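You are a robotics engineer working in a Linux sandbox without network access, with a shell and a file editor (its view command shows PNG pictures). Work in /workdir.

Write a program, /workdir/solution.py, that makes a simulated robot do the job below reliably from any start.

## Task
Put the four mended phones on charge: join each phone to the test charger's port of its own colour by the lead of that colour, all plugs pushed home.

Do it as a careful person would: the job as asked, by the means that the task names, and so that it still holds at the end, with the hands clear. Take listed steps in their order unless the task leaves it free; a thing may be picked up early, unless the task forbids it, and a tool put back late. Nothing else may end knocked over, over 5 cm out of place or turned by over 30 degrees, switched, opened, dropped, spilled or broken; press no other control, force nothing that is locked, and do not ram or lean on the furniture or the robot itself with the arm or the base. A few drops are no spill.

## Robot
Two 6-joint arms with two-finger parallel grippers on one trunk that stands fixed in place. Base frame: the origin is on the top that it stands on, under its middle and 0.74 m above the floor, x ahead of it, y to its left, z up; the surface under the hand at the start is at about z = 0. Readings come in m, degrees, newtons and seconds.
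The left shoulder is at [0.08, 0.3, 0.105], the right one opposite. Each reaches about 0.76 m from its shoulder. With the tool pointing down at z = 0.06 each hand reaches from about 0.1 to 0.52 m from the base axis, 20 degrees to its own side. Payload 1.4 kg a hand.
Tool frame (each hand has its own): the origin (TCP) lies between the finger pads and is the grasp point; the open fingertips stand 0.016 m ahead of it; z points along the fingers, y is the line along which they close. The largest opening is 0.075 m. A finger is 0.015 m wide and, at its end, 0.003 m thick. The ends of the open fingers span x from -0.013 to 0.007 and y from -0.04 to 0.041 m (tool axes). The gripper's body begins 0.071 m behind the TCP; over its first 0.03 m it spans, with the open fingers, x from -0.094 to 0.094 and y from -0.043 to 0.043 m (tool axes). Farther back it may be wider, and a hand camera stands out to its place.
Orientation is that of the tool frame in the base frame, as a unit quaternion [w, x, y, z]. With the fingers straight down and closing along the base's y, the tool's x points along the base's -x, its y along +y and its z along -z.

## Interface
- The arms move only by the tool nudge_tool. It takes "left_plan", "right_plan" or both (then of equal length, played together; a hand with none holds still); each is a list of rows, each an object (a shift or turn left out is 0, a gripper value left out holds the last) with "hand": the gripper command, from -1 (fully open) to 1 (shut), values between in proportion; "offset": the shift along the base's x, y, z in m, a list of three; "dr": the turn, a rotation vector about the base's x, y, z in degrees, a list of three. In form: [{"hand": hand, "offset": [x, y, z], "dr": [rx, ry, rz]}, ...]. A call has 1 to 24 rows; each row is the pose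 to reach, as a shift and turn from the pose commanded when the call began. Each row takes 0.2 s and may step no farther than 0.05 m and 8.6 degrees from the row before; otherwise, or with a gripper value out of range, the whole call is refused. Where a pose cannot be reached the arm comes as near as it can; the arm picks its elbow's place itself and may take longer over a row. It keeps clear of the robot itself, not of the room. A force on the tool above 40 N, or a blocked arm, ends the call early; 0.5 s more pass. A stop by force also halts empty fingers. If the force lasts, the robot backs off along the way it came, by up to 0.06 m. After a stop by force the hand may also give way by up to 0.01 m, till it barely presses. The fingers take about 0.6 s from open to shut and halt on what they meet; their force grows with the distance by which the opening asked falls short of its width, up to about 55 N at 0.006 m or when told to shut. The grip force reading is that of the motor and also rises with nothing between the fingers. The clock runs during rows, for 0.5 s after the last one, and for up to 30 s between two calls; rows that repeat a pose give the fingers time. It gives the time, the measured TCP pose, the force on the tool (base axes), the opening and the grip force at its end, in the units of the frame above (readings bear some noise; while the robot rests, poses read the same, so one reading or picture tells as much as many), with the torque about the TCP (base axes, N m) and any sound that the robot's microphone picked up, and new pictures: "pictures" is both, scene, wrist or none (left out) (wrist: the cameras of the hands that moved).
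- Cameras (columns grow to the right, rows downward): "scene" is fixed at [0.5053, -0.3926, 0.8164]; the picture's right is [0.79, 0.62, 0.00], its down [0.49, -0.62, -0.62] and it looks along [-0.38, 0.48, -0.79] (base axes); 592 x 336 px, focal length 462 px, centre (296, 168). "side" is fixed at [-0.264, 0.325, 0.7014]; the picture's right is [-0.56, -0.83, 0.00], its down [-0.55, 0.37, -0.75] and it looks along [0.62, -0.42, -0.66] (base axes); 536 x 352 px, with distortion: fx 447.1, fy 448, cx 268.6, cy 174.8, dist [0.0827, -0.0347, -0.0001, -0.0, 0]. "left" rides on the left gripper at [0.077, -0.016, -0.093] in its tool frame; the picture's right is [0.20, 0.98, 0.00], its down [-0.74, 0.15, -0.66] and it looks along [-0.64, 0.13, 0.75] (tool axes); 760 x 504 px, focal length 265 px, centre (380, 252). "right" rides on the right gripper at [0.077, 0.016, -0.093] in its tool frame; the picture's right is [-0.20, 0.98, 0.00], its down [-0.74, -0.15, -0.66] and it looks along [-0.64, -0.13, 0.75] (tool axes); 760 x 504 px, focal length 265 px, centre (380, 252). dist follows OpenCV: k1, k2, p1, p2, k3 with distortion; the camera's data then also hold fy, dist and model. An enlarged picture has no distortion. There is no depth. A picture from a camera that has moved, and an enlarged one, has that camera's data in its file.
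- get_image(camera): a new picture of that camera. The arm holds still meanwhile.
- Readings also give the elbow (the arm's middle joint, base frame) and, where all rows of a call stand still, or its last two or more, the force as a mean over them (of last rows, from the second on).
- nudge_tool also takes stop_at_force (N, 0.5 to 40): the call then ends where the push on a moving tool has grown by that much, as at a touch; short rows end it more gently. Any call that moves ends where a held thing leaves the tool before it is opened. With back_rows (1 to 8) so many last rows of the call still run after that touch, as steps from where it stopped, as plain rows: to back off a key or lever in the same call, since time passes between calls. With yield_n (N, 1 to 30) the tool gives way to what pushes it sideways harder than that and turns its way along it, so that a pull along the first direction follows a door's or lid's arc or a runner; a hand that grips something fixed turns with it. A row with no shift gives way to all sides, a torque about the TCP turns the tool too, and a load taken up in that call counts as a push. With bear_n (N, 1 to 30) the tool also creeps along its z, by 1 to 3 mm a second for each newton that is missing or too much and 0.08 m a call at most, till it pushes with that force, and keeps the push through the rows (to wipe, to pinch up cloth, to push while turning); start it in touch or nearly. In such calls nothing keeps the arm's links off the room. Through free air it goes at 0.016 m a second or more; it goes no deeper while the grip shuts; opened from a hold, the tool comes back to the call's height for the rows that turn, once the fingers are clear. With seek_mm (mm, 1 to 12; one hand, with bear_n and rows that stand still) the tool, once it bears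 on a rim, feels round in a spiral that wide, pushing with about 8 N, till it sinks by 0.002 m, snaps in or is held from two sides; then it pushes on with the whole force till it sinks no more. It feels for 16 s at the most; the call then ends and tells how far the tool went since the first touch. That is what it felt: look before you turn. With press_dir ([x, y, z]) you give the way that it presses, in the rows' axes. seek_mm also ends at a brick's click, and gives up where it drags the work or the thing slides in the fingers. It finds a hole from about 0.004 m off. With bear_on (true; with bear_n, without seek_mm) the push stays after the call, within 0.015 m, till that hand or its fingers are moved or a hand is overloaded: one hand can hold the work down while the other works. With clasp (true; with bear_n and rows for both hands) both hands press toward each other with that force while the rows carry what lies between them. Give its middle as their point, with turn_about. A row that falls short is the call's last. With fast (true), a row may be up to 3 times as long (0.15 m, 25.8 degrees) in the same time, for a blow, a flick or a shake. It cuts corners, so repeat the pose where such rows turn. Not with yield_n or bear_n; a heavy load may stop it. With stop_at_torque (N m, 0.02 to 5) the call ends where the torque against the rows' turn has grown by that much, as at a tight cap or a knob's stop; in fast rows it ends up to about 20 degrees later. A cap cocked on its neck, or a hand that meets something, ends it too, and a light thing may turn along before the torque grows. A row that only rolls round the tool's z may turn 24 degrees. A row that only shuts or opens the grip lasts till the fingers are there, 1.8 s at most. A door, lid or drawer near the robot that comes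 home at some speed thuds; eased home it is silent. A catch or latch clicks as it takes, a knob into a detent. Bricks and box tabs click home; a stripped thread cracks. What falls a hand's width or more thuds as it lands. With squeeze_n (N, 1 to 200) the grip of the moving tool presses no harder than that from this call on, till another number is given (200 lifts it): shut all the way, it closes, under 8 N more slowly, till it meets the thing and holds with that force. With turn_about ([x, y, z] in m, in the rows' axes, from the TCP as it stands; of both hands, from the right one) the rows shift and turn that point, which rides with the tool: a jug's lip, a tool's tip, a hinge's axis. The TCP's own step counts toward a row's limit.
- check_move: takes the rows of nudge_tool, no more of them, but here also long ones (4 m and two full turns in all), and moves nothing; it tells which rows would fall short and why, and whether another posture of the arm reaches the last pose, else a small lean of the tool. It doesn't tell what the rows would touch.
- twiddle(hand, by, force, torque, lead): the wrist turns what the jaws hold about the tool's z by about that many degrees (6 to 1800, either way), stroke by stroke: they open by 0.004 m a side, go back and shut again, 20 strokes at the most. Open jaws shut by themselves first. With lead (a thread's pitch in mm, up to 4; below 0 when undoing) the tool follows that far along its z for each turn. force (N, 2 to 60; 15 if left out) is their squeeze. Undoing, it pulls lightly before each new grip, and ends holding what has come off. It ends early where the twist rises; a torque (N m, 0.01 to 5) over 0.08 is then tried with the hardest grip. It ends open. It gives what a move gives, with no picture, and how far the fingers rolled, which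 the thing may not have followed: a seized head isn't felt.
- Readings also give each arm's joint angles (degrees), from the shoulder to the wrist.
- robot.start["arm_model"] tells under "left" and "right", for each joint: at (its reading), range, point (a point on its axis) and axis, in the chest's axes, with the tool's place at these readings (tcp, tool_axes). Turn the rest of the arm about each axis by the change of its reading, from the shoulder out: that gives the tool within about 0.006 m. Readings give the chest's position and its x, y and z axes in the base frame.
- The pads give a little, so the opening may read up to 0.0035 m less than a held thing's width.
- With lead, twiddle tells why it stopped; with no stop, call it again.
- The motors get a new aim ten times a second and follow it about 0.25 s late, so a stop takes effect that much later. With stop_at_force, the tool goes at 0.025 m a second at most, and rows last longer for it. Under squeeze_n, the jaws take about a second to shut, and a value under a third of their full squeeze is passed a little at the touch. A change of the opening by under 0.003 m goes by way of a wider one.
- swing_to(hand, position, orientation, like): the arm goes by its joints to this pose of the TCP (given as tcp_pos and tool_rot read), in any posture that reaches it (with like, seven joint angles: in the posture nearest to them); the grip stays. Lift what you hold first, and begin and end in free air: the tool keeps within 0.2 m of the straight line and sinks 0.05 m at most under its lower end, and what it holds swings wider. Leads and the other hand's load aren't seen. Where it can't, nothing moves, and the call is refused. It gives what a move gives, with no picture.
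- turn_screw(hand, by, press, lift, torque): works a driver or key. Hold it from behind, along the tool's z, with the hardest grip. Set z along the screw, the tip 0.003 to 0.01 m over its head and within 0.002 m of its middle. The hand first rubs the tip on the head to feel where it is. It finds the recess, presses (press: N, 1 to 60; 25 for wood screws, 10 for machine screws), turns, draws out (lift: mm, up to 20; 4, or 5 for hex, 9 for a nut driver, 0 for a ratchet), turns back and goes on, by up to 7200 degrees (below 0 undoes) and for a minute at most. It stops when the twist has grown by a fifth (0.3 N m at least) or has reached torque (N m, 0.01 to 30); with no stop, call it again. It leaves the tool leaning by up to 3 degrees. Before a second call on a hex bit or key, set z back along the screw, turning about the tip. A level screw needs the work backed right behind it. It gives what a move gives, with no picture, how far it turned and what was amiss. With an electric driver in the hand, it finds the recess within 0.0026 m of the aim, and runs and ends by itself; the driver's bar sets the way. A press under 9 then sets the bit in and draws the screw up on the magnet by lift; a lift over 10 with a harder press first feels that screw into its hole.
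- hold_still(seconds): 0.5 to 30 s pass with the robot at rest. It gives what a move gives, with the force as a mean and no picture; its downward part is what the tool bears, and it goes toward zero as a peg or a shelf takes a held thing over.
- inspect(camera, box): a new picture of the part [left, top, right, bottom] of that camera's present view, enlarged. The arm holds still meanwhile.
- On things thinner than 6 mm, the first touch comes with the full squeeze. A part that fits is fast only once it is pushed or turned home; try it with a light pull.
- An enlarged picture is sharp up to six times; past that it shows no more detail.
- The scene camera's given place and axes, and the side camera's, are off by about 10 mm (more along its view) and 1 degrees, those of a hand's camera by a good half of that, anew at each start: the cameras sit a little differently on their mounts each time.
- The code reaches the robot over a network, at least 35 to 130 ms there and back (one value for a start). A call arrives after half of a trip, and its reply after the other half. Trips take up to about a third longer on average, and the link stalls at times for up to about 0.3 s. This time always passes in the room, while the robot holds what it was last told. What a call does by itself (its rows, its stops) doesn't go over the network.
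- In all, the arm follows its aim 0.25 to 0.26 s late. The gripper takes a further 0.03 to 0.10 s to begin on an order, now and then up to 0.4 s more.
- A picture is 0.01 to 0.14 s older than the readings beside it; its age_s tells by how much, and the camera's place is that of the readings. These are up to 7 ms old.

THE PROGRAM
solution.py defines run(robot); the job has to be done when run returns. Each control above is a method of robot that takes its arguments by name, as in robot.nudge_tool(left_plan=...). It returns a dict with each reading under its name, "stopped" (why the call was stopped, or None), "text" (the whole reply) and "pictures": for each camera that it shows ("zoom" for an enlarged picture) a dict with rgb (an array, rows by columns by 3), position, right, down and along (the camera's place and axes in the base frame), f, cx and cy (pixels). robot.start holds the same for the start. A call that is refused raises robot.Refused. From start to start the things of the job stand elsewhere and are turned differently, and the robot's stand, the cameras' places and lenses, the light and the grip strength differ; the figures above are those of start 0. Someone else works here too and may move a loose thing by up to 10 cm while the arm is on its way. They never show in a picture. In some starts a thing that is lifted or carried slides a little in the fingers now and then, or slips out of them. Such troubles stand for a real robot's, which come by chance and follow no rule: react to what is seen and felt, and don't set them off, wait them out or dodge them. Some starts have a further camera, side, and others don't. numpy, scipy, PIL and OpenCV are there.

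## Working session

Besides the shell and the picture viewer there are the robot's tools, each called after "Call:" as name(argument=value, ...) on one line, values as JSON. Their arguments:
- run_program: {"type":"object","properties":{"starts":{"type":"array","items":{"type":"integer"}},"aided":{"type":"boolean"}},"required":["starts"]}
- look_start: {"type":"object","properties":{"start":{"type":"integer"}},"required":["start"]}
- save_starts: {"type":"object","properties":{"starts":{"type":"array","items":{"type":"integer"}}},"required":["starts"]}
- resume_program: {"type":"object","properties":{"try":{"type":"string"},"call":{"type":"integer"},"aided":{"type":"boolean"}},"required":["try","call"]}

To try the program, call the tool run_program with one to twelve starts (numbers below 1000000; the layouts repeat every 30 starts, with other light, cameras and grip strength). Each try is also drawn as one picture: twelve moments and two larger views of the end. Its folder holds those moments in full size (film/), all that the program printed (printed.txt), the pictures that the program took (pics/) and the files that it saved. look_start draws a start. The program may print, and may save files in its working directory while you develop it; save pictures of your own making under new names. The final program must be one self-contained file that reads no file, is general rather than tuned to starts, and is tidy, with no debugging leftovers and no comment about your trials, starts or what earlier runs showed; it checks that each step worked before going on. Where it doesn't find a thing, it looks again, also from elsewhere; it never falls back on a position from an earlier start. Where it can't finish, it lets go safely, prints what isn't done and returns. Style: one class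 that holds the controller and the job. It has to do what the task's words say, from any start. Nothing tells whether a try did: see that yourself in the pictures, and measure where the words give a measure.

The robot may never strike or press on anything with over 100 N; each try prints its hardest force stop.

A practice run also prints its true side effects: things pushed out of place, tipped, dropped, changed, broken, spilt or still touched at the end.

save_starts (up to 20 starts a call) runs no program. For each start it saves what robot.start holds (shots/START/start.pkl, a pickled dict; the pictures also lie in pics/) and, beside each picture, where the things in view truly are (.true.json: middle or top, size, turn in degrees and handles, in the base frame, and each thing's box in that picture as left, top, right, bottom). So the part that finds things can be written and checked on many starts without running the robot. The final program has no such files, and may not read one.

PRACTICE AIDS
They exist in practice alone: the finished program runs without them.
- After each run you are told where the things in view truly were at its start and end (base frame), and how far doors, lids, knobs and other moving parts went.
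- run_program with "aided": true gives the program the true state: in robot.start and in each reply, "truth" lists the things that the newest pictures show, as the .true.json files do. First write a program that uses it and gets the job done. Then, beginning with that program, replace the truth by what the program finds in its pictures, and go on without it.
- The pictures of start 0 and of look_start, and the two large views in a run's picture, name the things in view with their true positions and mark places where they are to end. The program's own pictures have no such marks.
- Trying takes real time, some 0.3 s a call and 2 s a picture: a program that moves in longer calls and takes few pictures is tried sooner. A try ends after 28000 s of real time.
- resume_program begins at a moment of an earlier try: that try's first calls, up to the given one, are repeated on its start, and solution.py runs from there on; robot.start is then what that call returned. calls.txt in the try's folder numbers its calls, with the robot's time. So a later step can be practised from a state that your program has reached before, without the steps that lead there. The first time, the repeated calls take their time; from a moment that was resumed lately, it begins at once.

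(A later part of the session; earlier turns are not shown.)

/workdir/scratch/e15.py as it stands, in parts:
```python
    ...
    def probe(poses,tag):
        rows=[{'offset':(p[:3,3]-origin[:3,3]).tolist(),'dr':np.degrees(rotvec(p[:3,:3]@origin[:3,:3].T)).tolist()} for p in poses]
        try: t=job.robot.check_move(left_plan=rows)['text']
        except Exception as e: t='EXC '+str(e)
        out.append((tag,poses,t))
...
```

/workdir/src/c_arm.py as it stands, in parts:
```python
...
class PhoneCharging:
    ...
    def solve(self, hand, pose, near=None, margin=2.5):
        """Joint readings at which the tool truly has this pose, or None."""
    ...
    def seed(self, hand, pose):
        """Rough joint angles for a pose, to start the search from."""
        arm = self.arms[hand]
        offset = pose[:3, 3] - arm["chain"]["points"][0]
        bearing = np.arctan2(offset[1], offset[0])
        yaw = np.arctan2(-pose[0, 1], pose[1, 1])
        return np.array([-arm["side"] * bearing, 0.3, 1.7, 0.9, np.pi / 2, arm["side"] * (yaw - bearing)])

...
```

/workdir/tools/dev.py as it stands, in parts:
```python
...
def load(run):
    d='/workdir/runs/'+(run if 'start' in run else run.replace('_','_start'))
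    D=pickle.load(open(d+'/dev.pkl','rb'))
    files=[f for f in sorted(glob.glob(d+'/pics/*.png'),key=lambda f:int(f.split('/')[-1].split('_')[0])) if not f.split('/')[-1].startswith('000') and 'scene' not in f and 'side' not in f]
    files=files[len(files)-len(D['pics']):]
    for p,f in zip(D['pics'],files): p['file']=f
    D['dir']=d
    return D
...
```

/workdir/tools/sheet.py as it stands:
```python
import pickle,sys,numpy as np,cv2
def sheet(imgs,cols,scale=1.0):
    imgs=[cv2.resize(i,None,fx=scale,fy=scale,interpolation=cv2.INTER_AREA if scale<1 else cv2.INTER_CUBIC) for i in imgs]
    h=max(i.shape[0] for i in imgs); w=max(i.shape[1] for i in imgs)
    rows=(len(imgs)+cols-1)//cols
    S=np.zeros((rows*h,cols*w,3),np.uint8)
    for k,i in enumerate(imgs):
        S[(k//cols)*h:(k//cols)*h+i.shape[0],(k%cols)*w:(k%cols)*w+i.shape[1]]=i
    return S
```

```bash
cd /workdir && cat src/b_vision.py; cat tools/ed.py; cat scratch/pp.sh; ls runs | tail -30; ls scratch
```

```text
# ---------------------------------------------------------------- pictures

def rays(pic, pixels):
    """Unit rays, in the camera's frame, through pixels."""
    flat = (np.atleast_2d(pixels) + 0.5 - [pic["cx"], pic["cy"]]) / pic["f"]
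    return unit(np.c_[flat, np.ones(len(flat))])


def project(pic, points):
    points = np.asarray(points)
    return points[..., :2] / np.maximum(points[..., 2:], 1e-3) * pic["f"] + [pic["cx"] - 0.5, pic["cy"] - 0.5]


def sample(image, pixels):
    where = [pixels[..., 1], pixels[..., 0]]
    if image.ndim == 2:
        return map_coordinates(image, where, order=1, mode="nearest")
    return np.stack([map_coordinates(image[..., c], where, order=1, mode="nearest") for c in range(3)], -1)


def in_picture(pic, pixels, margin=3):
    height, width = pic["rgb"].shape[:2]
    u, v = pixels[..., 0], pixels[..., 1]
    return (u > margin) & (v > margin) & (u < width - 1 - margin) & (v < height - 1 - margin)


def smooth(pic):
    if "smooth" not in pic:
        pic["smooth"] = cv2.GaussianBlur(pic["rgb"].astype(np.float32), (0, 0), 0.7)
    return pic["smooth"]


def likeness(rgb, colour):
    """How much of a colour each pixel shows: about 1 on a lead, below 0.5 on wood and greys."""
    r, g, b = rgb[..., 0], rgb[..., 1], rgb[..., 2]
    top = np.maximum(rgb.max(-1), 25)
    if colour == "red":
        return (r - np.maximum(g, b)) / top / 0.55 - 0.22
    if colour == "green":
        return (g - np.maximum(r, b)) / top / 0.55 + 0.15
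    if colour == "blue":
        return (np.minimum(b - r, 2.2 * (b - g))) / top / 0.7
    return (np.minimum(r, g) - b) / top / 0.32 - 0.9


def colour_map(pic, colour):
    if colour not in pic:
        pic[colour] = likeness(smooth(pic), colour)
    return pic[colour]


def finger_mask(pic):
    """Dark grey pixels."""
    rgb = smooth(pic)
    top = rgb.max(-1)
    return (top < 115) & (top - rgb.min(-1) < 8 + 0.27 * top)


def find_slots(pic):
    """Dark four-sided holes in coloured faces: a list of (colour, middle pixel, area in px)."""
    found = []
    grey = smooth(pic).mean(-1)
    for colour in COLOURS:
        mask = (colour_map(pic, colour) > 0.55).astype(np.uint8)
        outlines, tree = cv2.findContours(mask, cv2.RETR_CCOMP, cv2.CHAIN_APPROX_NONE)
        for outline, links in zip(outlines, tree[0] if outlines else []):
            area = cv2.contourArea(outline)
            if links[3] < 0 or area < 60 or area < 0.8 * cv2.contourArea(cv2.convexHull(outline)):
                continue
            middle = outline[:, 0].mean(0)
            if sample(grey, middle[None])[0] < 110:
                found.append((colour, middle, area))
    return found


def slot_outline(kind):
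    """Points along the middle of a port's rim, and their outward normals, in the port's frame."""
    points, normals = [], []
    half = SLOT[kind] / 2
    for axis, count in ((1, 20), (0, 8)):
        for sign in (-1, 1):
            for along in np.linspace(-1, 1, count) * (half[1 - axis] - 0.0007):
                point, normal = np.zeros(3), np.zeros(3)
                point[1 + axis], point[2 - axis], normal[1 + axis] = sign * half[axis], along, sign
                points.append(point)
                normals.append(normal)
    return np.array(points), np.array(normals)


def rim_points(pic, colour, kind, port, reach):
    """Where the bright rim shows, within reach (m) of where a port pose puts it.

    Gives the model points, the pixels found for them and the rim's normals in the picture.
    """
    points, normals = slot_outline(kind)
    steps = np.linspace(-reach, reach, 41)

    def across(offsets):
        return project(pic, apply(port, points[:, None] + offsets[..., None] * normals[:, None]))

    white = smooth(pic).min(-1)
    side = max(1.1 * RIM, 3.0 * port[2, 3] / pic["f"])
    inner, outer = across(steps[None] - side), across(steps[None] + side)
    ridge = sample(white, across(steps[None])) - np.maximum(sample(white, inner), sample(white, outer))
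    hole, face = sample(smooth(pic), inner), sample(colour_map(pic, colour), outer)
    ridge[(face < 0.45) | (hole.max(-1) > 150) | (likeness(hole, colour) > face - 0.25)] = 0
    best = ridge.argmax(1)
    fine = steps[best][:, None] + np.linspace(-side, side, 21)
    profile = sample(white, across(fine))
    floor = np.maximum(profile[:, 0], profile[:, -1])[:, None]
    weight = np.maximum(profile - floor - 0.25 * (profile.max(1, keepdims=True) - floor), 0)
    offsets = (weight * fine).sum(1, keepdims=True) / (weight.sum(1, keepdims=True) + 1e-9)
    pixels = across(offsets)[:, 0]
    tangent = unit(project(pic, apply(port, points + 1e-4 * np.cross(normals, [1, 0, 0])))
                   - project(pic, apply(port, points)))
    strength = ridge.max(1)
    good = (strength > max(8, 0.3 * np.percentile(strength, 90))) & (weight.sum(1) > 0) & in_picture(pic, pixels)
    return points[good], pixels[good], np.c_[-tangent[:, 1], tangent[:, 0]][good]


def moved(pose, change):
    """The pose shifted by change[:3] and turned about its origin by change[3:], both in its own axes."""
    return pose @ frame(change[:3], rot(change[3:]))


def fit_port(pic, colour, kind, guess, spread, turn=1.0, reach=0.002):
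    """Pose of a port in the camera's frame (x into the port), or None.

    The guess is trusted to spread (m) along the line of sight and to turn (deg).
    """
    sight = guess[:3, :3].T @ unit(guess[:3, 3])
    change = np.zeros(6)
    for reach in (reach, reach / 2, 0.0005):
        points, pixels, normals = rim_points(pic, colour, kind, moved(guess, change), reach)
        if len(points) < 12:
            return None

        def misfit(x):
            off = ((project(pic, apply(moved(guess, x), points)) - pixels) * normals).sum(1)
            pull = np.r_[x[:3] / 0.01, x[:3] @ sight / spread, x[3:] / np.radians(turn)]
            return np.r_[np.sign(off) * np.sqrt(np.log1p((off / 0.7) ** 2)), pull]

        change = least_squares(misfit, change, x_scale=[0.001] * 3 + [0.01] * 3, method="lm").x
    pose = moved(guess, change)
    good = np.abs(((project(pic, apply(pose, points)) - pixels) * normals).sum(1)) < 1.2
    ends = np.abs(points[:, 1]) > SLOT[kind][0] / 2 - 1e-6
    if (good & ends).sum() < 3 or (good & ~ends).sum() < 8:
        return None
    return {"pose": pose, "share": good.sum() / 56, "points": points[good], "pixels": pixels[good],
            "normals": normals[good]}


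def other_colours(pic, colour):
    return np.any([colour_map(pic, other) > 0.6 for other in COLOURS if other != colour], 0)


def outline_points(pic, colour, cut):
    """Sub-pixel edge points of a colour's patches, with their outward normals."""
    if (colour, cut) not in pic:
        mask = (colour_map(pic, colour) > cut).astype(np.uint8)
        points, normals = [np.zeros((0, 2))], [np.zeros((0, 2))]
        lag, stride = (4, 3) if pic["f"] > 600 else (2, 1)
        for outline in cv2.findContours(mask, cv2.RETR_LIST, cv2.CHAIN_APPROX_NONE)[0]:
            if len(outline) > 20:
                chain = outline[:, 0].astype(float)
                tangent = unit(np.roll(chain, -lag, 0) - np.roll(chain, lag, 0))
                points.append(chain[::stride])
                normals.append(np.c_[-tangent[:, 1], tangent[:, 0]][::stride])
        points, normals = np.vstack(points), np.vstack(normals)
        steps = np.arange(-lag + 0.5, lag + 1.01, 0.5)
        profile = sample(smooth(pic), points[:, None] + steps[:, None] * normals[:, None])
        chroma = profile - 0.75 * profile.mean(-1, keepdims=True)
        jump = unit(chroma[:, -1] - chroma[:, 0])
        slope = np.maximum((np.diff(chroma, axis=1) * jump[:, None]).sum(-1), 0) ** 2
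        points = points + normals * ((slope * (steps[1:] - 0.25)).sum(1) / (slope.sum(1) + 1e-9))[:, None]
        keep = in_picture(pic, points)
        pic[colour, cut] = points[keep], normals[keep]
    return pic[colour, cut]


def outline_distance(directions, plug, kind):
    """How far rays pass outside a plug body's outline, m; below 0 inside."""
    along = unit(plug[:3, 3])
    right = unit(np.cross([0, 1, 0], along))
    view = np.array([right, np.cross(along, right), along])
    corners = apply(plug, CORNERS * (BODY[kind] / 2 - BODY_RADIUS)) @ view.T
    directions = directions @ view.T
    flat = corners[:, :2] / corners[:, 2:]
    first = cv2.convexHull((flat * 1000).astype(np.float32), returnPoints=False).ravel()
    second = np.roll(first, -1)
    edge = flat[second] - flat[first]
    offset = (directions[:, :2] / directions[:, 2:])[:, None] - flat[first]
    share = np.clip((offset * edge).sum(2) / (edge * edge).sum(1), 0, 1)
    distance = np.linalg.norm(offset - share[..., None] * edge, axis=2)
    nearest, rows = distance.argmin(1), np.arange(len(directions))
    inside = (edge[:, 0] * offset[..., 1] - edge[:, 1] * offset[..., 0] > 0).all(1)
    share = share[rows, nearest]
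    depth = (1 - share) * corners[first[nearest], 2] + share * corners[second[nearest], 2]
    return np.where(inside, -1, 1) * distance[rows, nearest] * depth - BODY_RADIUS


def body_outline(pic, plug, kind, tip=False):
    """A plug body's outline in the picture, as a polygon; on request with its metal tip."""
    ball = unit(np.array([[a, b, c] for a in range(-2, 3) for b in range(-2, 3) for c in range(-2, 3)], float))
    surface = ((CORNERS * (BODY[kind] / 2 - BODY_RADIUS))[:, None] + BODY_RADIUS * ball).reshape(-1, 3)
    if tip:
        surface = np.vstack([surface, apply(nose_of(kind), CORNERS * np.r_[0.001, SLOT[kind] / 2])])
    return cv2.convexHull(project(pic, apply(plug, surface)).astype(np.float32))[:, 0]


def fit_plug(pic, colour, kind, guess, spread, **options):
    """The best of the fits of a plug's outline; its top may mirror the room and look pale."""
    best = None
    for cut in CUTS[colour]:
        fit = fit_outline(pic, colour, kind, guess, np.array(spread), cut, **options)
        if fit and (not best or fit["share"] > 1.05 * best["share"]):
            best = fit
    return best


def fit_outline(pic, colour, kind, guess, spread, cut, gate=0.003, hidden=None, ends_only=False):
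    """Pose of a plug in the camera's frame from its outline, or None.

    spread: how far the guess may be off along (m) and about (deg) the plug's own axes.
    hidden: a mask of things in front, whose edges are not the plug's.
    ends_only: go by its front and rear edge alone, as the fingers cover its sides.
    """
    points, normals = outline_points(pic, colour, cut)
    near = rays(pic, points) @ unit(guess[:3, 3]) > np.cos((0.016 + gate) / np.linalg.norm(guess[:3, 3]))
    if hidden is not None:
        near &= sample(hidden.astype(np.float32), points + 4 * normals) < 0.5
    if ends_only:
        across = unit(np.diff(project(pic, apply(guess, [[0, 0, 0], [0, 0.001, 0]])), axis=0)[0])
        near &= np.abs(normals @ across) < 0.3
    points, normals = points[near], normals[near]
    if len(points) < 20:
        return None
    sight, beside = rays(pic, points), rays(pic, points + normals)
    pixel = np.linalg.norm(beside - sight, axis=1) * np.linalg.norm(guess[:3, 3])
    spread = np.r_[spread[:3], np.radians(spread[3:])]
    finest = max(0.00012, 0.45 * np.median(pixel))
    change = np.zeros(6)
    for gate in np.geomspace(gate, 3 * finest, 5):
        pose = moved(guess, change)
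        distance = outline_distance(sight, pose, kind)
        use = (np.abs(distance) < gate) & (outline_distance(beside, pose, kind) - distance > 0.8 * pixel)
        if use.sum() < 14:
            return None

        def misfit(x):
            off = outline_distance(sight[use], moved(guess, x), kind) / (gate / 3)
            return np.r_[np.sign(off) * np.sqrt(np.log1p(off ** 2) * 60 / max(use.sum(), 60)), x / spread]

        change = least_squares(misfit, change, x_scale=[0.001] * 3 + [0.05] * 3, method="lm", max_nfev=60).x
    pose = moved(guess, change)
    good = use & (np.abs(outline_distance(sight, pose, kind)) < 1.5 * finest)
    length = cv2.arcLength(body_outline(pic, pose, kind), True)
    return {"pose": pose, "share": good.sum() * (3.3 if pic["f"] > 600 else 1.1) / length, "pixels": points[good]}


def match_plug(pic, colour, place, turns, kinds, slack=0.007, hidden=None):
    """The plug that best explains a coloured patch near a place: (score, kind, pose in the camera's frame).

    turns: the axes, in the camera's frame, that the plug may have.
    """
    cell, half = 0.0005, 48
    reach = half + int(slack / cell)
    along = unit(place)
    right = unit(np.cross([0, 1, 0], along))
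    view = np.array([right, np.cross(along, right)])
    grid = np.arange(-reach, reach + 1) * cell
    pixels = project(pic, place + grid[None, :, None] * view[0] + grid[:, None, None] * view[1])
    patch = np.clip((sample(colour_map(pic, colour), pixels) - CUTS[colour][0]) * 5, -1, 1) * in_picture(pic, pixels)
    if hidden is not None:
        patch *= 1 - sample(hidden.astype(np.float32), pixels)
    best = (-1.0, None, None)
    for kind in kinds:
        for axes in turns:
            def flat(points):
                return np.round((np.asarray(points) @ axes.T @ view.T / cell + half) * 16).astype(np.int32)

            hull = cv2.convexHull(flat(CORNERS * (BODY[kind] / 2 - BODY_RADIUS)))
            tail = flat([[-BODY[kind][0] / 2 - 0.001, 0, 0], [-BODY[kind][0] / 2 - 0.008, 0, 0]])
            mould = np.zeros((2 * half + 1,) * 2, np.float32)
            cv2.polylines(mould, [hull], True, -1, int(2 * (BODY_RADIUS + 0.003) / cell), shift=4)
            cv2.polylines(mould, [tail], False, 0, int(0.008 / cell), shift=4)
            cv2.polylines(mould, [tail], False, 2, int(0.003 / cell), shift=4)
            cv2.polylines(mould, [hull], True, 1, int(2 * BODY_RADIUS / cell), shift=4)
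            cv2.fillConvexPoly(mould, hull, 1, shift=4)
            scores = cv2.matchTemplate(patch.astype(np.float32), mould, cv2.TM_CCORR) / np.abs(mould).sum()
            _, score, _, corner = cv2.minMaxLoc(scores)
            if score > best[0]:
                best = (score, kind, frame(place + (np.array(corner) - reach + half) * cell @ view, axes))
    return best


def cells_of(points):
    """Indices into TABLE of points on the table."""
    return tuple(np.round((np.asarray(points) - TABLE[0, 0, :2]) / 0.001).astype(int).T[::-1])


def table_view(pic, hidden):
    """Which cells of the table a picture shows, and for each colour those that have it."""
    points = apply(inv(pic["pose"]), TABLE)
    pixels = project(pic, points)
    seen = in_picture(pic, pixels) & (points[..., 2] > 0.03)
    seen &= np.linalg.norm(TABLE - pic["pose"][:3, 3], axis=-1) < 1.8 * pic["pose"][2, 3]
    seen[seen] = sample(hidden.astype(np.float32), pixels[seen]) < 0.5
    masks = {colour: np.zeros(seen.shape, np.uint8) for colour in COLOURS}
    for colour, mask in masks.items():
        mask[seen] = sample(colour_map(pic, colour), pixels[seen]) > 0.5
    return seen, masks


def broad(mask, size):
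    """The parts of a mask that are at least so many cells wide."""
    disc = cv2.getStructuringElement(cv2.MORPH_ELLIPSE, (size, size))
    return cv2.morphologyEx(mask.astype(np.uint8), cv2.MORPH_OPEN, disc)


def thick_patches(mask):
    """Places on the table where a colour's mask is broader than a cable."""
    count, labels, stats, _ = cv2.connectedComponentsWithStats(broad(mask, 7))
    places = []
    for k in range(1, count):
        if 60 < stats[k, 4] < 2500:
            cells = TABLE[labels == k]
            long = np.linalg.svd(cells - cells.mean(0), full_matrices=False)[2][0]
            ends = (-0.012, 0, 0.012) if stats[k, 4] > 700 else (0,)
            places += [cells.mean(0) + long * end for end in ends]
    return places


def find_crossings(masks):
    """Where one cable is cut in two by another that lies on it: a list of (upper colour, lower colour, place)."""
    found = []
    for lower, mask in masks.items():
        count, labels, stats, _ = cv2.connectedComponentsWithStats(mask)
        pieces = [np.argwhere(labels == k) for k in range(1, count) if 15 < stats[k, 4] < 4000]
        for first, second in combinations(pieces, 2):
            distances = cdist(first, second)
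            a, b = np.unravel_index(distances.argmin(), distances.shape)
            line = tuple(np.linspace(first[a], second[b], 15).round().astype(int).T)
            found += [(upper, lower, TABLE[line].mean(0)[:2]) for upper in masks
                      if upper != lower and distances[a, b] < 22 and masks[upper][line].mean() > 0.3]
    return found


def match_port(pic, colour, kind, guess, cover, reach=0.004):
    """A partly hidden port, sought in the plane of its face: (pose, length of rim seen in m), or None.

    cover: the outline, in the picture, of the plug in front of it.
    """
    cell = 0.0001
    half = np.round(SLOT[kind] / 2 / cell).astype(int)
    side, span = int(round(RIM / cell)) + 1, int(reach / cell)
    y, z = np.meshgrid(*[np.arange(-n - span - side, n + span + side + 1) * cell for n in half])
    pixels = project(pic, apply(guess, np.stack([0 * y, y, z], -1)))
    mask = np.zeros(pic["rgb"].shape[:2], np.uint8)
    cv2.fillConvexPoly(mask, np.round(cover).astype(np.int32), 1)
    clear = sample(cv2.dilate(mask, np.ones((7, 7), np.uint8)), pixels) == 0
    rgb = sample(smooth(pic), pixels)
    white, top, face = np.log(rgb.min(-1) + 12), rgb.max(-1), likeness(rgb, colour)
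    total = 0
    for axis in (0, 1):
        for sign in (-1, 1):
            def beside(image, way):
                return np.roll(image, -way * sign * side, 1 - axis)

            ridge = np.clip((white - np.maximum(beside(white, 1), beside(white, -1))) / 0.5, 0, 1)
            ridge *= clear & (beside(face, 1) > 0.4) & ((beside(top, -1) < 0.8 * beside(top, 1)) | ~beside(clear, -1))
            line = np.zeros(2 * (half[::-1] + side) + 1, np.float32)
            index = [slice(side, -side)] * 2
            index[1 - axis] = side + half[axis] * (1 + sign)
            line[tuple(index)] = cell * (1 if axis else 2)
            total = total + cv2.matchTemplate(ridge.astype(np.float32), line, cv2.TM_CCORR)
    if total.max() < 0.002:
        return None
    weight = np.maximum(total - 0.93 * total.max(), 0)
    labels = cv2.connectedComponents((weight > 0).astype(np.uint8))[1]
    weight *= labels == labels.flat[total.argmax()]
    shift = (np.indices(total.shape) * weight).sum((1, 2)) / weight.sum() - span
    return guess @ frame([0, shift[1] * cell, shift[0] * cell]), total.max()

def sub(p,*pairs):
    p='/workdir/src/'+p; s=open(p).read()
    for a,b in pairs:
        assert s.count(a)==1,(p,a,s.count(a)); s=s.replace(a,b)
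    open(p,'w').write(s)
def block(p,a,b,new):
    p='/workdir/src/'+p; s=open(p).read(); i=s.index(a); j=s.index(b,i+1) if b else len(s); open(p,'w').write(s[:i]+new+s[j:])
cd /workdir; (python3 scratch/plan3.py $(seq 0 14) > scratch/p1.txt 2>&1 & python3 scratch/plan3.py $(seq 15 29) > scratch/p2.txt 2>&1; wait); cat scratch/p1.txt scratch/p2.txt | sed -E 's/([GYRB])w \1n/\1/g'
027_start30
027_start32
027_start34
027_start40
027_start42
027_start43
027_start47
027_start49
027_start50
027_start55
027_start56
027_start57
028_start47
029_start65
029_start71
029_start74
029_start75
030_start60
030_start62
030_start64
030_start70
030_start77
030_start79
030_start82
030_start84
030_start86
030_start87
030_start88
030_start89
031_start79
a.png
b.png
ba.py
ba2.py
bl.py
bl1.py
c1.py
cr1.py
cr2.py
ds.py
e1.py
e10.py
e11.py
e12.py
e13.py
e14.py
e15.py
e2.py
e3.py
e4.py
e5.py
e6.py
e7.py
e8.py
e9.py
ed1.py
f1.py
f2.py
f3.py
f4.py
f5.py
f6.py
f7.py
g1.py
lay.py
o1.py
old
p1.txt
p2.py
p2.txt
p3.py
p4.py
p5.py
pf.py
pl_a.txt
pl_b.txt
plan1.py
plan2.py
plan3.py
pp.sh
probe_rows.pkl
q.py
q2.py
reach.py
reach2.py
sp1.py
t1.py
t2.py
t3.py
t4.py
t5.py
t6.py
t7.py
top.py
```

```bash
cd /workdir && cat scratch/plan3.py; cat scratch/e15.py; cat tools/mv.py; cat tools/ov.py tools/sm.py; ls runs/030_start79 | head; python3 tools/mv.py 030 79 77
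```

```text
exec(open('/workdir/scratch/plan1.py').read().split("def cables")[0])
def curve(j,c):
    P=[j.seat((c,k)) if (c,k) in j.done else j.plugs[c,k] for k in KINDS]
    pts=lead_shape(*P); t=np.linspace(0,len(pts)-1,150); return P,np.c_[[np.interp(t,np.arange(len(pts)),pts[:,a]) for a in (0,1)]].T
def cables(j,rank):
    cv={}
    for c in COLOURS:
        P,cv[c]=curve(j,c); j.cables[c]=np.vstack([cv[c]]+[apply(p,CORNERS*[.012,.007,0])[:,:2] for p in P])
    j.crossings=[(a,b,cv[a][cdist(cv[a],cv[b]).min(1).argmin()]) for a in COLOURS for b in COLOURS if rank[a]>rank[b] and cdist(cv[a],cv[b]).min()<0.002]
REAL={0:'bg',2:'gb yr',3:'yg',4:'ry',10:'yg',17:'ry',20:'yg',21:'gy',26:'gy',27:'ry gb'}
for s in map(int,sys.argv[1:]):
    j,fx,cy=setup(s); out=[]; t0=time.time(); rank={c:k*0.01 for k,c in enumerate(COLOURS)}
    for p in REAL.get(s,'').split():
        for c in COLOURS: rank[c]+=c[0]==p[0]
    cables(j,rank)
    first=[x for x in j.crossings if x[0][0]+x[1][0] in REAL.get(s,'')]
    out.append(str([a[0]+'/'+b[0] for a,b,_ in first])); moved_=set()
    for i in range(20):
        if not j.plugs: break
        cables(j,rank); j.crossings=[x for x in j.crossings if x[0][0]+x[1][0] in REAL.get(s,'') or x[0] in moved_]
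        name,berth=j.next_move(); p=partner_of(name); rank[name[0]]=10+i; moved_.add(name[0])
        if berth is None:
            g=j.grip_for(name,j.plugs[name])
            out.append(f"{name[0][0].upper()}{name[1][0]}"+('' if g else '?')); j.done.add(name); j.plugs.pop(name)
            if p in j.plugs: j.plugs[p]=towed(j.plugs[p],j.seat(name),j.side_of(p))
        else:
            place=berth[name]; g=j.grip_for(name,j.plugs[name],place)
            out.append(f"{name[0][0]}{name[1][0]}({(j.plugs[name][1,3]-cy)*1e3:.0f},{j.depth(j.plugs[name])*1e3:.0f}>{(place[1,3]-cy)*1e3:.0f},{j.depth(place)*1e3:.0f}{'' if g[1]==25 else ' t%d'%g[1]})"); lag={k:berth[k][:3,3]-j.plugs[k][:3,3] for k in berth}; j.plugs.update(berth); j.shifts[name[0]]+=1
    print(s,len(out)-1,*out,f'{time.time()-t0:.0f}s',flush=True)
def experiment(job):
    out=[]; hand='left'; arm=job.arms[hand]
    job.note('axis',arm['chain']['points'],job.arms['right']['chain']['points'][0])
    origin=forward(arm['chain'],arm['aim'])
    def probe(poses,tag):
        rows=[{'offset':(p[:3,3]-origin[:3,3]).tolist(),'dr':np.degrees(rotvec(p[:3,:3]@origin[:3,:3].T)).tolist()} for p in poses]
        try: t=job.robot.check_move(left_plan=rows)['text']
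        except Exception as e: t='EXC '+str(e)
        out.append((tag,poses,t))
    for z in (0.016,0.07):
        for tilt in (0,12.5,25):
            for yaw in (-80,-40,0,40,80):
                for bear in (-75,-50,-25,0,25,50):
                    d=np.array([np.cos(np.radians(bear)),np.sin(np.radians(bear))])
                    probe([frame([*([0.08,0.3]+d*r),z],hand_axes(np.radians(yaw),tilt)) for r in np.arange(0.28,0.06,-0.01)],('own',z,tilt,yaw,bear))
                if tilt!=12.5 and abs(yaw)!=40:
                  for bear in (30,55,80):
                    d=np.array([np.cos(np.radians(bear)),np.sin(np.radians(bear))])
                    probe([frame([*([0.08,-0.3]+d*r),z],hand_axes(np.radians(yaw),tilt)) for r in np.arange(0.28,0.06,-0.01)],('other',z,tilt,yaw,bear))
    pickle.dump((out,arm),open('probe.pkl','wb'))
    job.note(out[12][2]); job.note(out[7][2])
#!/usr/bin/env python3
"""compact move list: mv.py RUN [starts]"""
import sys,glob,re
for f in sorted(glob.glob(f'/workdir/runs/{sys.argv[1]}_start*/log.txt'),key=lambda f:int(f.split('start')[1].split('/')[0])):
    s=f.split('start')[1].split('/')[0]
    if len(sys.argv)>2 and s not in sys.argv[2:]: continue
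    out=[]
    for l in open(f):
        w=l.split()
        if len(w)<2: continue
        n=w[0].strip('[]').split('|')[-1]
        if w[1]=='MOVE':
            v=[[float(x) for x in g.split()] for g in re.findall(r'\[([^\]|]*)\]',l.split(']',1)[1])]
            out.append(f"\n  {n} {w[2][0]}{'' if w[2][-2:]=='25' else w[2].lstrip('leftright')}:{w[3][2].upper()}{w[4][1]}({v[0][0]:.0f},{v[0][1]:.0f},{v[1][2]:.0f})"+(f">({v[2][0]:.0f},{v[2][1]:.0f},{v[3][2]:.0f})" if len(v)>2 else ''))
        elif w[1]=='TRY': out.append('IN' if 'True' in l else 'miss')
        elif w[1] in('TROUBLE','SEND','LOST','NOTE'): out.append(f'!{n} '+' '.join(w[2:])[:60])
        elif 'Error' in l or 'Trouble:' in l: out.append('\n  '+l.strip()[:150])
    print('==',s,' '.join(out).replace('\n  ',' | ') if len(sys.argv)<=2 else ' '.join(out))
#!/usr/bin/env python3
"""ov.py cols scale RUN:n,n,.. : top views merged from the overlook pictures taken just before each call number"""
import os
exec(open('/workdir/tools/dev.py').read())
def top(D,pics,sc=int(os.environ.get("SC",1000))):
    st=D['state']; c=np.mean([p[:3,3] for p in st['ports'].values()],0)
    y,x=np.meshgrid(c[1]+0.31-np.arange(int(0.62*sc))/sc, c[0]+0.02-np.arange(int(0.30*sc))/sc)
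    P=np.stack([x,y,0*x+0.004],-1); out=np.zeros(x.shape+(3,),np.uint8); best=np.full(x.shape,1e9)
    for p in pics:
        L=apply(inv(p['pose']),P); u=project(p,L); ok=in_picture(p,u)&(L[...,2]>0.02)
        rgb=sample(p['rgb'].astype(np.float32),u); d=np.linalg.norm(P-p['pose'][:3,3],axis=-1)+1e3*(sample(finger_mask(p).astype(np.float32),u)>0.5)
        sel=ok&(d<best); out[sel]=rgb[sel][:,::-1]; best[sel]=d[sel]
    return out
ims=[]
for a in sys.argv[3:]:
    r,ns=a.split(':'); D=load(r)
    for n in ns.split(','):
        pics=[]
        for p in [p for p in D['pics'] if p['n']<=int(n)][::-1]:
            if p['f']<400: pics.append(get(D,p['n']))
            elif pics: break
        im=top(D,pics); cv2.putText(im,f'{r}:{n}',(5,25),0,0.8,(255,255,255),2); ims.append(im)
save(ims,int(sys.argv[1]),float(sys.argv[2]))
#!/usr/bin/env python3
"""sm.py cols scale RUN:n,n,n RUN:n ... : pictures at or before call numbers (upright)"""
exec(open('/workdir/tools/dev.py').read())
ims=[]
for a in sys.argv[3:]:
    r,ns=a.split(':'); D=load(r)
    for n in ns.split(','):
        n=max(p['n'] for p in D['pics'] if p['n']<=int(n))
        p=get(D,n); im=bgr(p,min(1.6,150/p['rgb'].mean()))[::-1,::-1].copy(); cv2.putText(im,f'{r}:{n}',(5,28),0,1,(255,255,255),2); ims.append(im)
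save(ims,int(sys.argv[1]),float(sys.argv[2]))
calls.txt
dev.pkl
film
film.png
log.txt
pics
printed.txt
solution.py
== 77 
  44 l12:Rn(272,337,9)>(181,435,-0) !51 stopped in row 16 (left hand): the arm was blocked (forearm  !51 the left arm did not get through its move 
  59 l0:Yw(266,153,-36)>(159,147,-0) 
  73 l0:Rw(247,303,18)>(179,183,-0) 
  91 l:Gw(305,64,-27) IN 
  113 l:Gn(277,1,-45) IN 
  149 l:Bw(301,-57,18) IN 
  172 r:Bn(309,-70,-36) IN 
  199 r:Yw(157,148,0) IN 
  224 r:Rw(196,173,0)>(158,129,-0) !233 the fingers do not get round the plug 
  239 r:Rw(196,176,0)>(158,111,-0) !248 the fingers do not get round the plug 
  256 rT:Rw(197,179,0)>(107,149,0) !258 None clock: 537.4 !258 the right arm did not get through its move !259 None clock: 538.4 !260 None clock: 539.2 !261 None clock: 540.5 !262 None clock: 541.3 
  271 r:Rw(197,178,0)>(159,147,-0) !276 the fingers do not get round the plug 
  282 r:Rw(198,176,0)>(159,147,-0) !287 the fingers do not get round the plug 
  293 rT:Rw(200,175,0)>(110,145,0) !295 None clock: 622.3 !295 the right arm did not get through its move
== 79 
  42 l:Yw(348,115,18)>(188,98,1) 
  56 l0:Yn(221,163,-9)>(186,170,1) 
  72 l0:Rn(284,279,-27)>(184,278,1) !79 None clock: 151.0 !79 the left arm did not get through its move 
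  87 l0:Rw(236,215,-36)>(186,206,1) 
  101 l0:Rn(222,276,-9)>(184,278,1) !104 None clock: 206.1 !104 the left arm did not get through its move 
  109 l0:Rn(223,274,-9)>(184,278,1) !112 None clock: 221.5 !112 the left arm did not get through its move !117 the cable cannot be got at 
  121 l0:Rn(223,274,-9)>(184,278,1) !124 None clock: 244.9 !124 the left arm did not get through its move 
  129 l0:Rn(222,274,-9)>(184,278,1) !132 None clock: 259.5 !132 the left arm did not get through its move
```

```bash
cd /workdir && cp -r src scratch/old/src_030 && time bash scratch/pp.sh
```

```text
0 14 ['b/g'] yn(74,98>72,195 t12) rn(204,73>198,195 t0) bw(-79,114>-110,215 t12) G Y rw(126,195>108,215 t0) Rw rn(173,166>36,195 t12) Rn bw(-110,215>-144,215 t12) B 7s
1 11 [] rw(209,60>198,195 t12) yn(89,63>144,195 t12) G B Y rw(198,195>144,195 t12) R 5s
2 12 ['g/b'] yn(96,80>108,195) rw(174,58>180,195 t12) Gw gn(-119,-22>-18,75) Gn B Y rw(180,195>144,195 t12) R 5s
3 11 ['y/g'] rw(171,57>162,195 t12) yw(29,52>18,215) G B Y rn(234,195>216,215 t12) R 5s
4 11 ['r/y'] bn(-209,148>-216,195 t12) gw(-13,60>-18,195) rw(139,146>173,75) Y R G B 4s
5 10 [] yw(64,82>18,195) rw(134,24>126,195) G B Y R 3s
6 9 [] yw(90,21>108,195) G B Y R 3s
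7 10 [] bw(-148,94>-144,195) gw(-15,78>-18,195) Y R G B 4s
8 10 [] bn(-195,154>-216,215 t12) gw(-38,64>-36,195) Y R G B 3s
9 12 [] bn(-132,57>-288,195 t0) gw(-40,101>-36,195) Yw yn(122,-1>126,110) Yn R G bw(-216,195>-162,195 t12) B 5s
10 10 [] bw(-169,56>-162,195 t12) gw(-61,93>-36,215) Y R G B 4s
11 11 [] yw(46,79>36,195) rw(205,59>198,195 t12) G B Y rw(198,195>144,195 t12) R 5s
12 11 [] bn(-244,101>-252,195 t0) gn(-89,94>-90,195 t12) Y rw(162,111>162,75 t12) R G B 4s
13 10 [] yw(91,26>108,195) G B yw(108,195>-144,215 t12) Y R 3s
14 10 [] bn(-225,130>-234,195 t0) gw(-6,93>0,195) Y R G B 3s
15 11 [] bw(-206,58>-198,195) gw(-80,67>-72,195) Yw yn(72,-20>36,110) Yn R G B 3s
16 10 [] gw(-13,83>-0,195) Yw yn(122,-2>126,110) Yn R G B 3s
17 11 ['r/y'] bw(-167,69>-162,195) gw(-47,65>-36,195) rn(229,103>306,75 t12) Y R G B 4s
18 10 [] bn(-215,140>-216,195 t12) gw(-34,68>-18,215) Y R G B 4s
19 12 [] yw(50,31>36,195) rn(216,97>216,195 t0) G B Y rw(144,195>108,195 t0) Rw rn(180,155>36,195 t12) Rn 6s
20 10 ['y/g'] rn(207,60>216,195 t12) yn(19,124>90,215) G B Y R 3s
21 10 ['g/y'] gw(-18,92>-36,215) bw(-204,40>-162,195 t12) Y R G B 4s
22 11 [] yw(32,99>36,195) rw(146,69>162,195 t12) G B Y rn(234,195>216,215 t12) R 4s
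23 10 [] rn(220,47>216,195 t12) yn(62,99>90,215) G B Y R 3s
24 9 [] yw(11,39>-0,195) G B Y R 2s
25 10 [] rn(210,98>216,195 t0) yw(43,35>54,195) G B Y R 4s
26 9 ['g/y'] gn(-88,97>-108,195) Y R G B 2s
27 10 ['r/y', 'g/b'] rw(68,103>105,215) yw(33,78>-18,195) G B Y R 3s
28 11 [] yw(66,61>54,195) rw(215,44>216,195 t12) G B Y rw(216,195>144,195 t12) R 5s
29 10 [] bw(-133,105>-144,195) gw(-25,42>-36,215) Y R G B 4s
real	1m2.947s
user	1m56.076s
sys	0m0.209s
```

```bash
cd /workdir && cat scratch/plan1.py | head -40; cat tools/dev.py; head -c 1500 runs/031_start79/log.txt; ls runs/031_start79
```

```text
exec(open('/workdir/scratch/reach2.py').read().split("if __name__")[0])
def setup(s):
    r=R(); r.start=pickle.load(open(f'/workdir/shots/{s}/start.pkl','rb')); j=PhoneCharging(r); T=truth(s)
    ph=([(T[c+' phone']['centre'],c) for c in off if c+' phone' in T]+[([0.459 if s==0 else 0.509,0.275 if s==0 else 0.325],'green')])[0]; fx=ph[0][0]-0.074; cy=ph[0][1]-off[ph[1]]
    j.row=level([fx,0,0.031],0)
    for c in COLOURS:
        for k in KINDS:
            j.ports[c,k]=level([fx,cy+(off if k=='narrow' else offw)[c],0.031],0)
            t=T[f'{k} {c} plug']; j.plugs[c,k]=level(t['centre'],np.radians(t['yaw']+90))
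    return j,fx,cy
def cables(j):
    for c in COLOURS:
        P=[j.seat((c,k)) if (c,k) in j.done else j.plugs[c,k] for k in KINDS]
        pts=lead_shape(*P); t=np.linspace(0,len(pts)-1,150); pts=np.c_[[np.interp(t,np.arange(len(pts)),pts[:,a]) for a in (0,1)]].T
        j.cables[c]=np.vstack([np.c_[pts,np.full(150,0.002)]]+[[[*p[:2,3],0.007]] for p in P])
for s in map(int,sys.argv[1:]):
    j,fx,cy=setup(s); out=[]; log=[]; j.note=lambda *w: log.append(w); t0=time.time()
    for _ in range(16):
        if not j.plugs: break
        cables(j); m=j.next_move(); name,place=m; cost=log[-1][1][0][0]
        p=partner_of(name)
        if place is None:
            out.append(f"{name[0][0].upper()}{name[1][0]}"+(f"{cost}" if cost>1.2 else '')); j.done.add(name); j.plugs.pop(name)
            if p in j.plugs: j.plugs[p]=towed(j.plugs[p],j.seat(name))
        else:
            out.append(f"{name[0][0]}{name[1][0]}>({(place[1,3]-cy)*1e3:.0f},{(fx-place[0,3])*1e3:.0f}){cost}"); j.plugs[name]=place; j.shifts[name]+=1
    print(s,len(out),*out,f'{time.time()-t0:.0f}s',flush=True)
import sys,pickle,time,json,glob; sys.path.insert(0,'/workdir/tools')
from sheet import *
exec(''.join(open(_f).read() for _f in sorted(glob.glob('/workdir/src/[a-y]_*.py'))))
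np.set_printoptions(precision=2,suppress=True,linewidth=170)
def fmt(T): return f"{T[:3,3]*1e3} {np.degrees(rotvec(T[:3,:3]))}"
def load(run):
    d='/workdir/runs/'+(run if 'start' in run else run.replace('_','_start'))
    D=pickle.load(open(d+'/dev.pkl','rb'))
    files=[f for f in sorted(glob.glob(d+'/pics/*.png'),key=lambda f:int(f.split('/')[-1].split('_')[0])) if not f.split('/')[-1].startswith('000') and 'scene' not in f and 'side' not in f]
    files=files[len(files)-len(D['pics']):]
    for p,f in zip(D['pics'],files): p['file']=f
    D['dir']=d
    return D
def get(D,n):
    p=dict([p for p in D['pics'] if p['n']==n][0]); p['rgb']=cv2.imread(p['file'])[...,::-1].copy(); return p
def bgr(p,gain=1.0): return np.clip(p['rgb'][...,::-1]*gain,0,255).astype(np.uint8).copy()
def poly(img,pts,col=(255,255,255),closed=True): cv2.polylines(img,[(np.asarray(pts)*16).astype(np.int32)],closed,col,1,cv2.LINE_AA,4)
def dots(img,pts,col=(0,255,255)):
    for u in pts: cv2.circle(img,tuple((u*16).astype(int)),16,col,-1,cv2.LINE_AA,4)
def crop(img,u,h=120):
    u=np.asarray(u).astype(int); P=cv2.copyMakeBorder(img,h,h,h,h,0); return P[u[1]:u[1]+2*h,u[0]:u[0]+2*h]
def save(ims,cols=4,scale=1.0,name='a'): cv2.imwrite(f'/workdir/scratch/{name}.png',sheet(ims,cols,scale))
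/workdir/runs/031_start79
[0|0] axis [[0.06 0.3  0.06]
 [0.08 0.3  0.1 ]
 [0.19 0.3  0.34]
 [0.44 0.3  0.35]
 [0.48 0.3  0.28]
 [0.44 0.3  0.25]] [ 0.06 -0.3   0.06]
[0|216] left hand would fall short: row 18, 19, 20, 21, 22, 23 (row 18: the arm would meet the robot's body; short by 0.006 m and 0.0 degrees; no clear posture reaches the last pose from here; it does with the tool turned by [-3.0, 30.0, 0.0] degrees about the base axes)
[0|216] left hand would fall short: row 12, 13, 14, 15, 16, 17, 18, 19, 20, 21, 22, 23 (row 12: joint 4 at its end (1 is at the shoulder); short by 0.011 m and 0.0 degrees; no clear posture reaches the last pose from here)
calls.txt
dev.pkl
film
film.png
log.txt
pics
printed.txt
probe.pkl
solution.py
```

```bash
cd /workdir && grep -n -E "down|close|MOVE|SEND" runs/030_start77/log.txt | sed -n '40,90p' | cut -c1-220
```

```text
346:[476|233]   close 0.85 (np.float64(0.91), '[197.28 172.52  10.78] [-0.59  2.19 -2.05]') 0.79 0.91
349:[476|233]   down [-3.37  2.82 -0.98] [ 3.12  2.68 -0.44] [-0.4   1.06  0.22]
364:[490|239] MOVE right25 ('red', 'wide') [196.31 175.94   4.05] [0. 0. 0.] -> [158.35 110.96   4.  ] [ 0.    0.   -0.46]
365:[500|242]   close 0.87 (np.float64(0.79), '[194.52 172.82  11.47] [-0.54  1.91 -1.39]') 0.79
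368:[503|244]   close 0.83 (np.float64(0.8), '[196.49 174.36  11.49] [ 2.84  3.59 -1.28]') 0.80 0.78
371:[503|244]   down [-4.61  0.44  1.18] [ 4.19  0.39 -3.14] [-0.16 -1.57 -0.02]
372:[506|246]   close 0.82 (np.float64(0.79), '[196.9  174.53  11.61] [ 0.95  4.01 -1.45]') 0.79 0.75
375:[506|246]   down [-5.78  5.8   1.1 ] [ 4.74  5.41 -3.43] [-1.26  0.11 -0.22]
376:[510|248]   close 0.81 (np.float64(0.7), '[197.52 175.17  11.53] [-0.49  3.62 -0.27]') 0.70 0.58
379:[510|248]   down [-3.04  6.46  2.72] [ 1.55  6.12 -3.74] [-0.78  0.16  1.13]
394:[528|256] MOVE rightT ('red', 'wide') [197.42 178.87   4.05] [0. 0. 0.] -> [107.42 148.87   4.05] [0. 0. 0.] [143.22 175.78   4.  ] [0.   0.   5.29] 25.0
395:[537|258] SEND None clock: 537.4
419:[538|259] SEND None clock: 538.4
441:[539|260] SEND None clock: 539.2
463:[540|261] SEND None clock: 540.5
485:[541|262] SEND None clock: 541.3
521:[558|271] MOVE right25 ('red', 'wide') [196.71 178.41   4.05] [0. 0. 0.] -> [158.64 146.96   4.  ] [ 0.    0.   -0.46]
522:[568|274]   close 0.87 (np.float64(0.77), '[195.45 176.71  11.53] [-1.74  2.52  0.3 ]') 0.77
525:[571|276]   close 0.79 (np.float64(0.64), '[196.73 173.38  10.43] [0.32 1.56 0.75]') 0.64 0.41
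528:[571|276]   down [ 5.42 18.28  8.37] [-8.26 17.17 -5.31] [-3.04 -0.54  1.54]
543:[586|282] MOVE right25 ('red', 'wide') [198.46 175.54   4.05] [0. 0. 0.] -> [158.64 146.96   4.  ] [ 0.    0.   -0.46]
544:[595|285]   close 0.88 (np.float64(0.91), '[196.47 173.01  11.22] [ 2.08  1.76 -0.16]') 0.91
547:[598|287]   close 0.79 (np.float64(0.8), '[198.98 172.45  10.29] [ 0.29  1.26 -0.82]') 0.80 0.37
550:[598|287]   down [ 3.33 14.13  8.46] [-6.33 13.02 -6.29] [-3.38 -0.8   0.23]
565:[613|293] MOVE rightT ('red', 'wide') [200.1  175.31   4.05] [0. 0. 0.] -> [110.1  145.31   4.05] [0. 0. 0.] [144.38 174.29   4.  ] [0.   0.   1.99] 25.0
566:[622|295] SEND None clock: 622.3
```

```bash
cd /workdir && sed -n 395,420p runs/030_start77/log.txt | cut -c1-260; sed -n 566,590p runs/030_start77/log.txt | cut -c1-260; python3 tools/sm.py 3 0.6 030_start77:242,244,246,248,274,276
```

```text
[537|258] SEND None clock: 537.4
left_tcp_pos: [0.3809, 0.3051, 0.1297]
left_tool_rot: [0.108, -0.032, 0.994, 0.007]
left_ft_force: [-4.5, -1.0, -1.5]
left_ft_torque: [-0.05, 0.09, 0.06]
left_grip_width: 0.0748
left_grip_force: 0.0
left_joint angles: [-0.7, 8.7, 0.0, 93.3, 65.6, 91.1, 2.8]
left_elbow: [0.1193, 0.3041, 0.3668]
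right_tcp_pos: [0.1426, 0.1807, 0.0832]
right_tool_rot: [0.217, -0.043, 0.974, 0.044]
right_ft_force: [-0.9, -13.1, -4.4]
right_ft_torque: [0.08, 0.06, 0.1]
right_grip_width: 0.0217
right_grip_force: 0.0
right_joint angles: [83.5, 45.2, 0.0, 50.8, 74.6, 113.8, 76.5]
right_elbow: [0.0837, -0.096, 0.2891]
right hand out of reach, approached as far as the arm can: row 21 (row 21: the arm would meet the other arm; short by 0.018 m and 1.0 degrees)
right joints allow a turn about the tool's z of: [40.0, 0.0]
chest position: [-0.0001, -0.0, 0.1051]
chest axes: [[1.0, 0.0, 0.0], [0.0, 1.0, 0.0], [0.0, 0.0, 1.0]]
stops so far: 1
[537|258] TROUBLE the right arm did not get through its move
[537|258] MARK m11 258
[538|259] SEND None clock: 538.4
left_tcp_pos: [0.381, 0.3051, 0.1297]
[622|295] SEND None clock: 622.3
left_tcp_pos: [0.3807, 0.3041, 0.1288]
left_tool_rot: [0.106, -0.031, 0.994, 0.004]
left_ft_force: [-6.0, -1.3, -2.9]
left_ft_torque: [0.05, 0.07, 0.12]
left_grip_width: 0.0748
left_grip_force: 0.0
left_joint angles: [-0.7, 8.9, 0.0, 93.3, 65.7, 90.8, 2.8]
left_elbow: [0.1223, 0.2975, 0.3661]
right_tcp_pos: [0.1487, 0.1835, 0.0849]
right_tool_rot: [0.22, -0.016, 0.974, 0.049]
right_ft_force: [-0.1, -11.5, -3.8]
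right_ft_torque: [0.08, 0.11, 0.13]
right_grip_width: 0.0224
right_grip_force: 0.1
right_joint angles: [83.0, 45.5, 0.0, 50.1, 74.7, 114.3, 79.0]
right_elbow: [0.0882, -0.0947, 0.2884]
right hand out of reach, approached as far as the arm can: row 21 (row 21: the arm would meet the other arm; short by 0.019 m and 1.0 degrees)
right joints allow a turn about the tool's z of: [30.0, 0.0]
chest position: [-0.0001, -0.0, 0.1051]
chest axes: [[1.0, 0.0, 0.0], [0.0, 1.0, 0.0], [0.0, 0.0, 1.0]]
stops so far: 1
[622|295] TROUBLE the right arm did not get through its move
[622|295] MARK m14 295
[631|298]    crossings [('red', 'yellow', [181.0, 175.0])]
```

View /workdir/scratch/a.png

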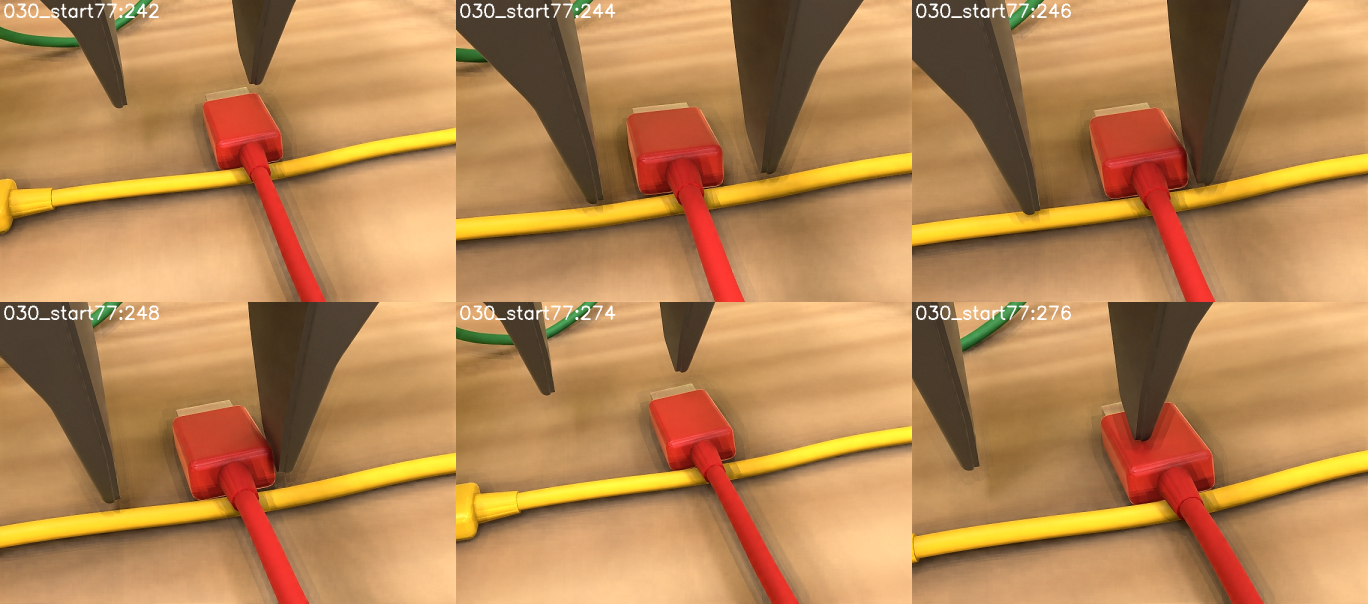

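```bash
cd /workdir && cat > scratch/pr1.py <<'E'
exec(open('/workdir/tools/dev.py').read())
import re
out,arm=pickle.load(open('/workdir/runs/031_start79/probe.pkl','rb'))
class J(PhoneCharging):
    def __init__(s): s.arms={'left':arm}
j=J()
R2=np.array([[0.08,0.088,0.10],[0.0,0.13,0.19]])
from collections import Counter
C=Counter(); bad=[]
for tag,poses,t in out:
    m=re.search(r'row ([\d, ]+) \(row \d+: ([^;]*)',t)
    short=[int(x) for x in m.group(1).split(',')] if m else []
    why=m.group(2) if m else ''
    first=min(short) if short else 99
    # first row my model rejects
    mine=99
    for k,p in enumerate(poses):
        pts=np.array([(p@arm['mount'])[:3,3],p[:3,3]]); room=cdist(pts[:,:2],[[0,0],[0.06,0.3],[0.06,-0.3]]); room[:,1]=np.hypot(room[:,1],np.maximum(pts[:,2]-0.10,0))
        ok=j.solve('left',p,j.seed('left',p),margin=1.5) is not None and (room-0.003>R2).all()
        if not ok: mine=k+1; break
    if first==1 or mine==1: C['skip']+=1; continue
    d=min(mine,23)-min(first,23); C[why[:30],d]+=1
    if d>0: bad.append((tag,first,mine,why))
for k in sorted(C,key=str): print(k,C[k])
for b in bad: print(b)
E
python3 scratch/pr1.py
```

```text
("the arm would meet the robot's", -1) 26
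("the arm would meet the robot's", -11) 4
("the arm would meet the robot's", -15) 1
("the arm would meet the robot's", -2) 38
("the arm would meet the robot's", -3) 20
("the arm would meet the robot's", -4) 12
("the arm would meet the robot's", -5) 10
("the arm would meet the robot's", -6) 6
("the arm would meet the robot's", -7) 7
("the arm would meet the robot's", -8) 4
("the arm would meet the robot's", -9) 3
("the arm would meet the robot's", 0) 23
("the arm would meet the robot's", 1) 1
('', -5) 2
('joint 4 at its end (1 is at th', -1) 4
('joint 4 at its end (1 is at th', -6) 1
('the arm would meet the other a', -1) 1
('the arm would meet the other a', -2) 1
('the arm would meet the other a', -3) 2
('the arm would meet the other a', -5) 3
skip 47
(('own', 0.016, 25, -40, 50), 17, 18, "the arm would meet the robot's body")
```

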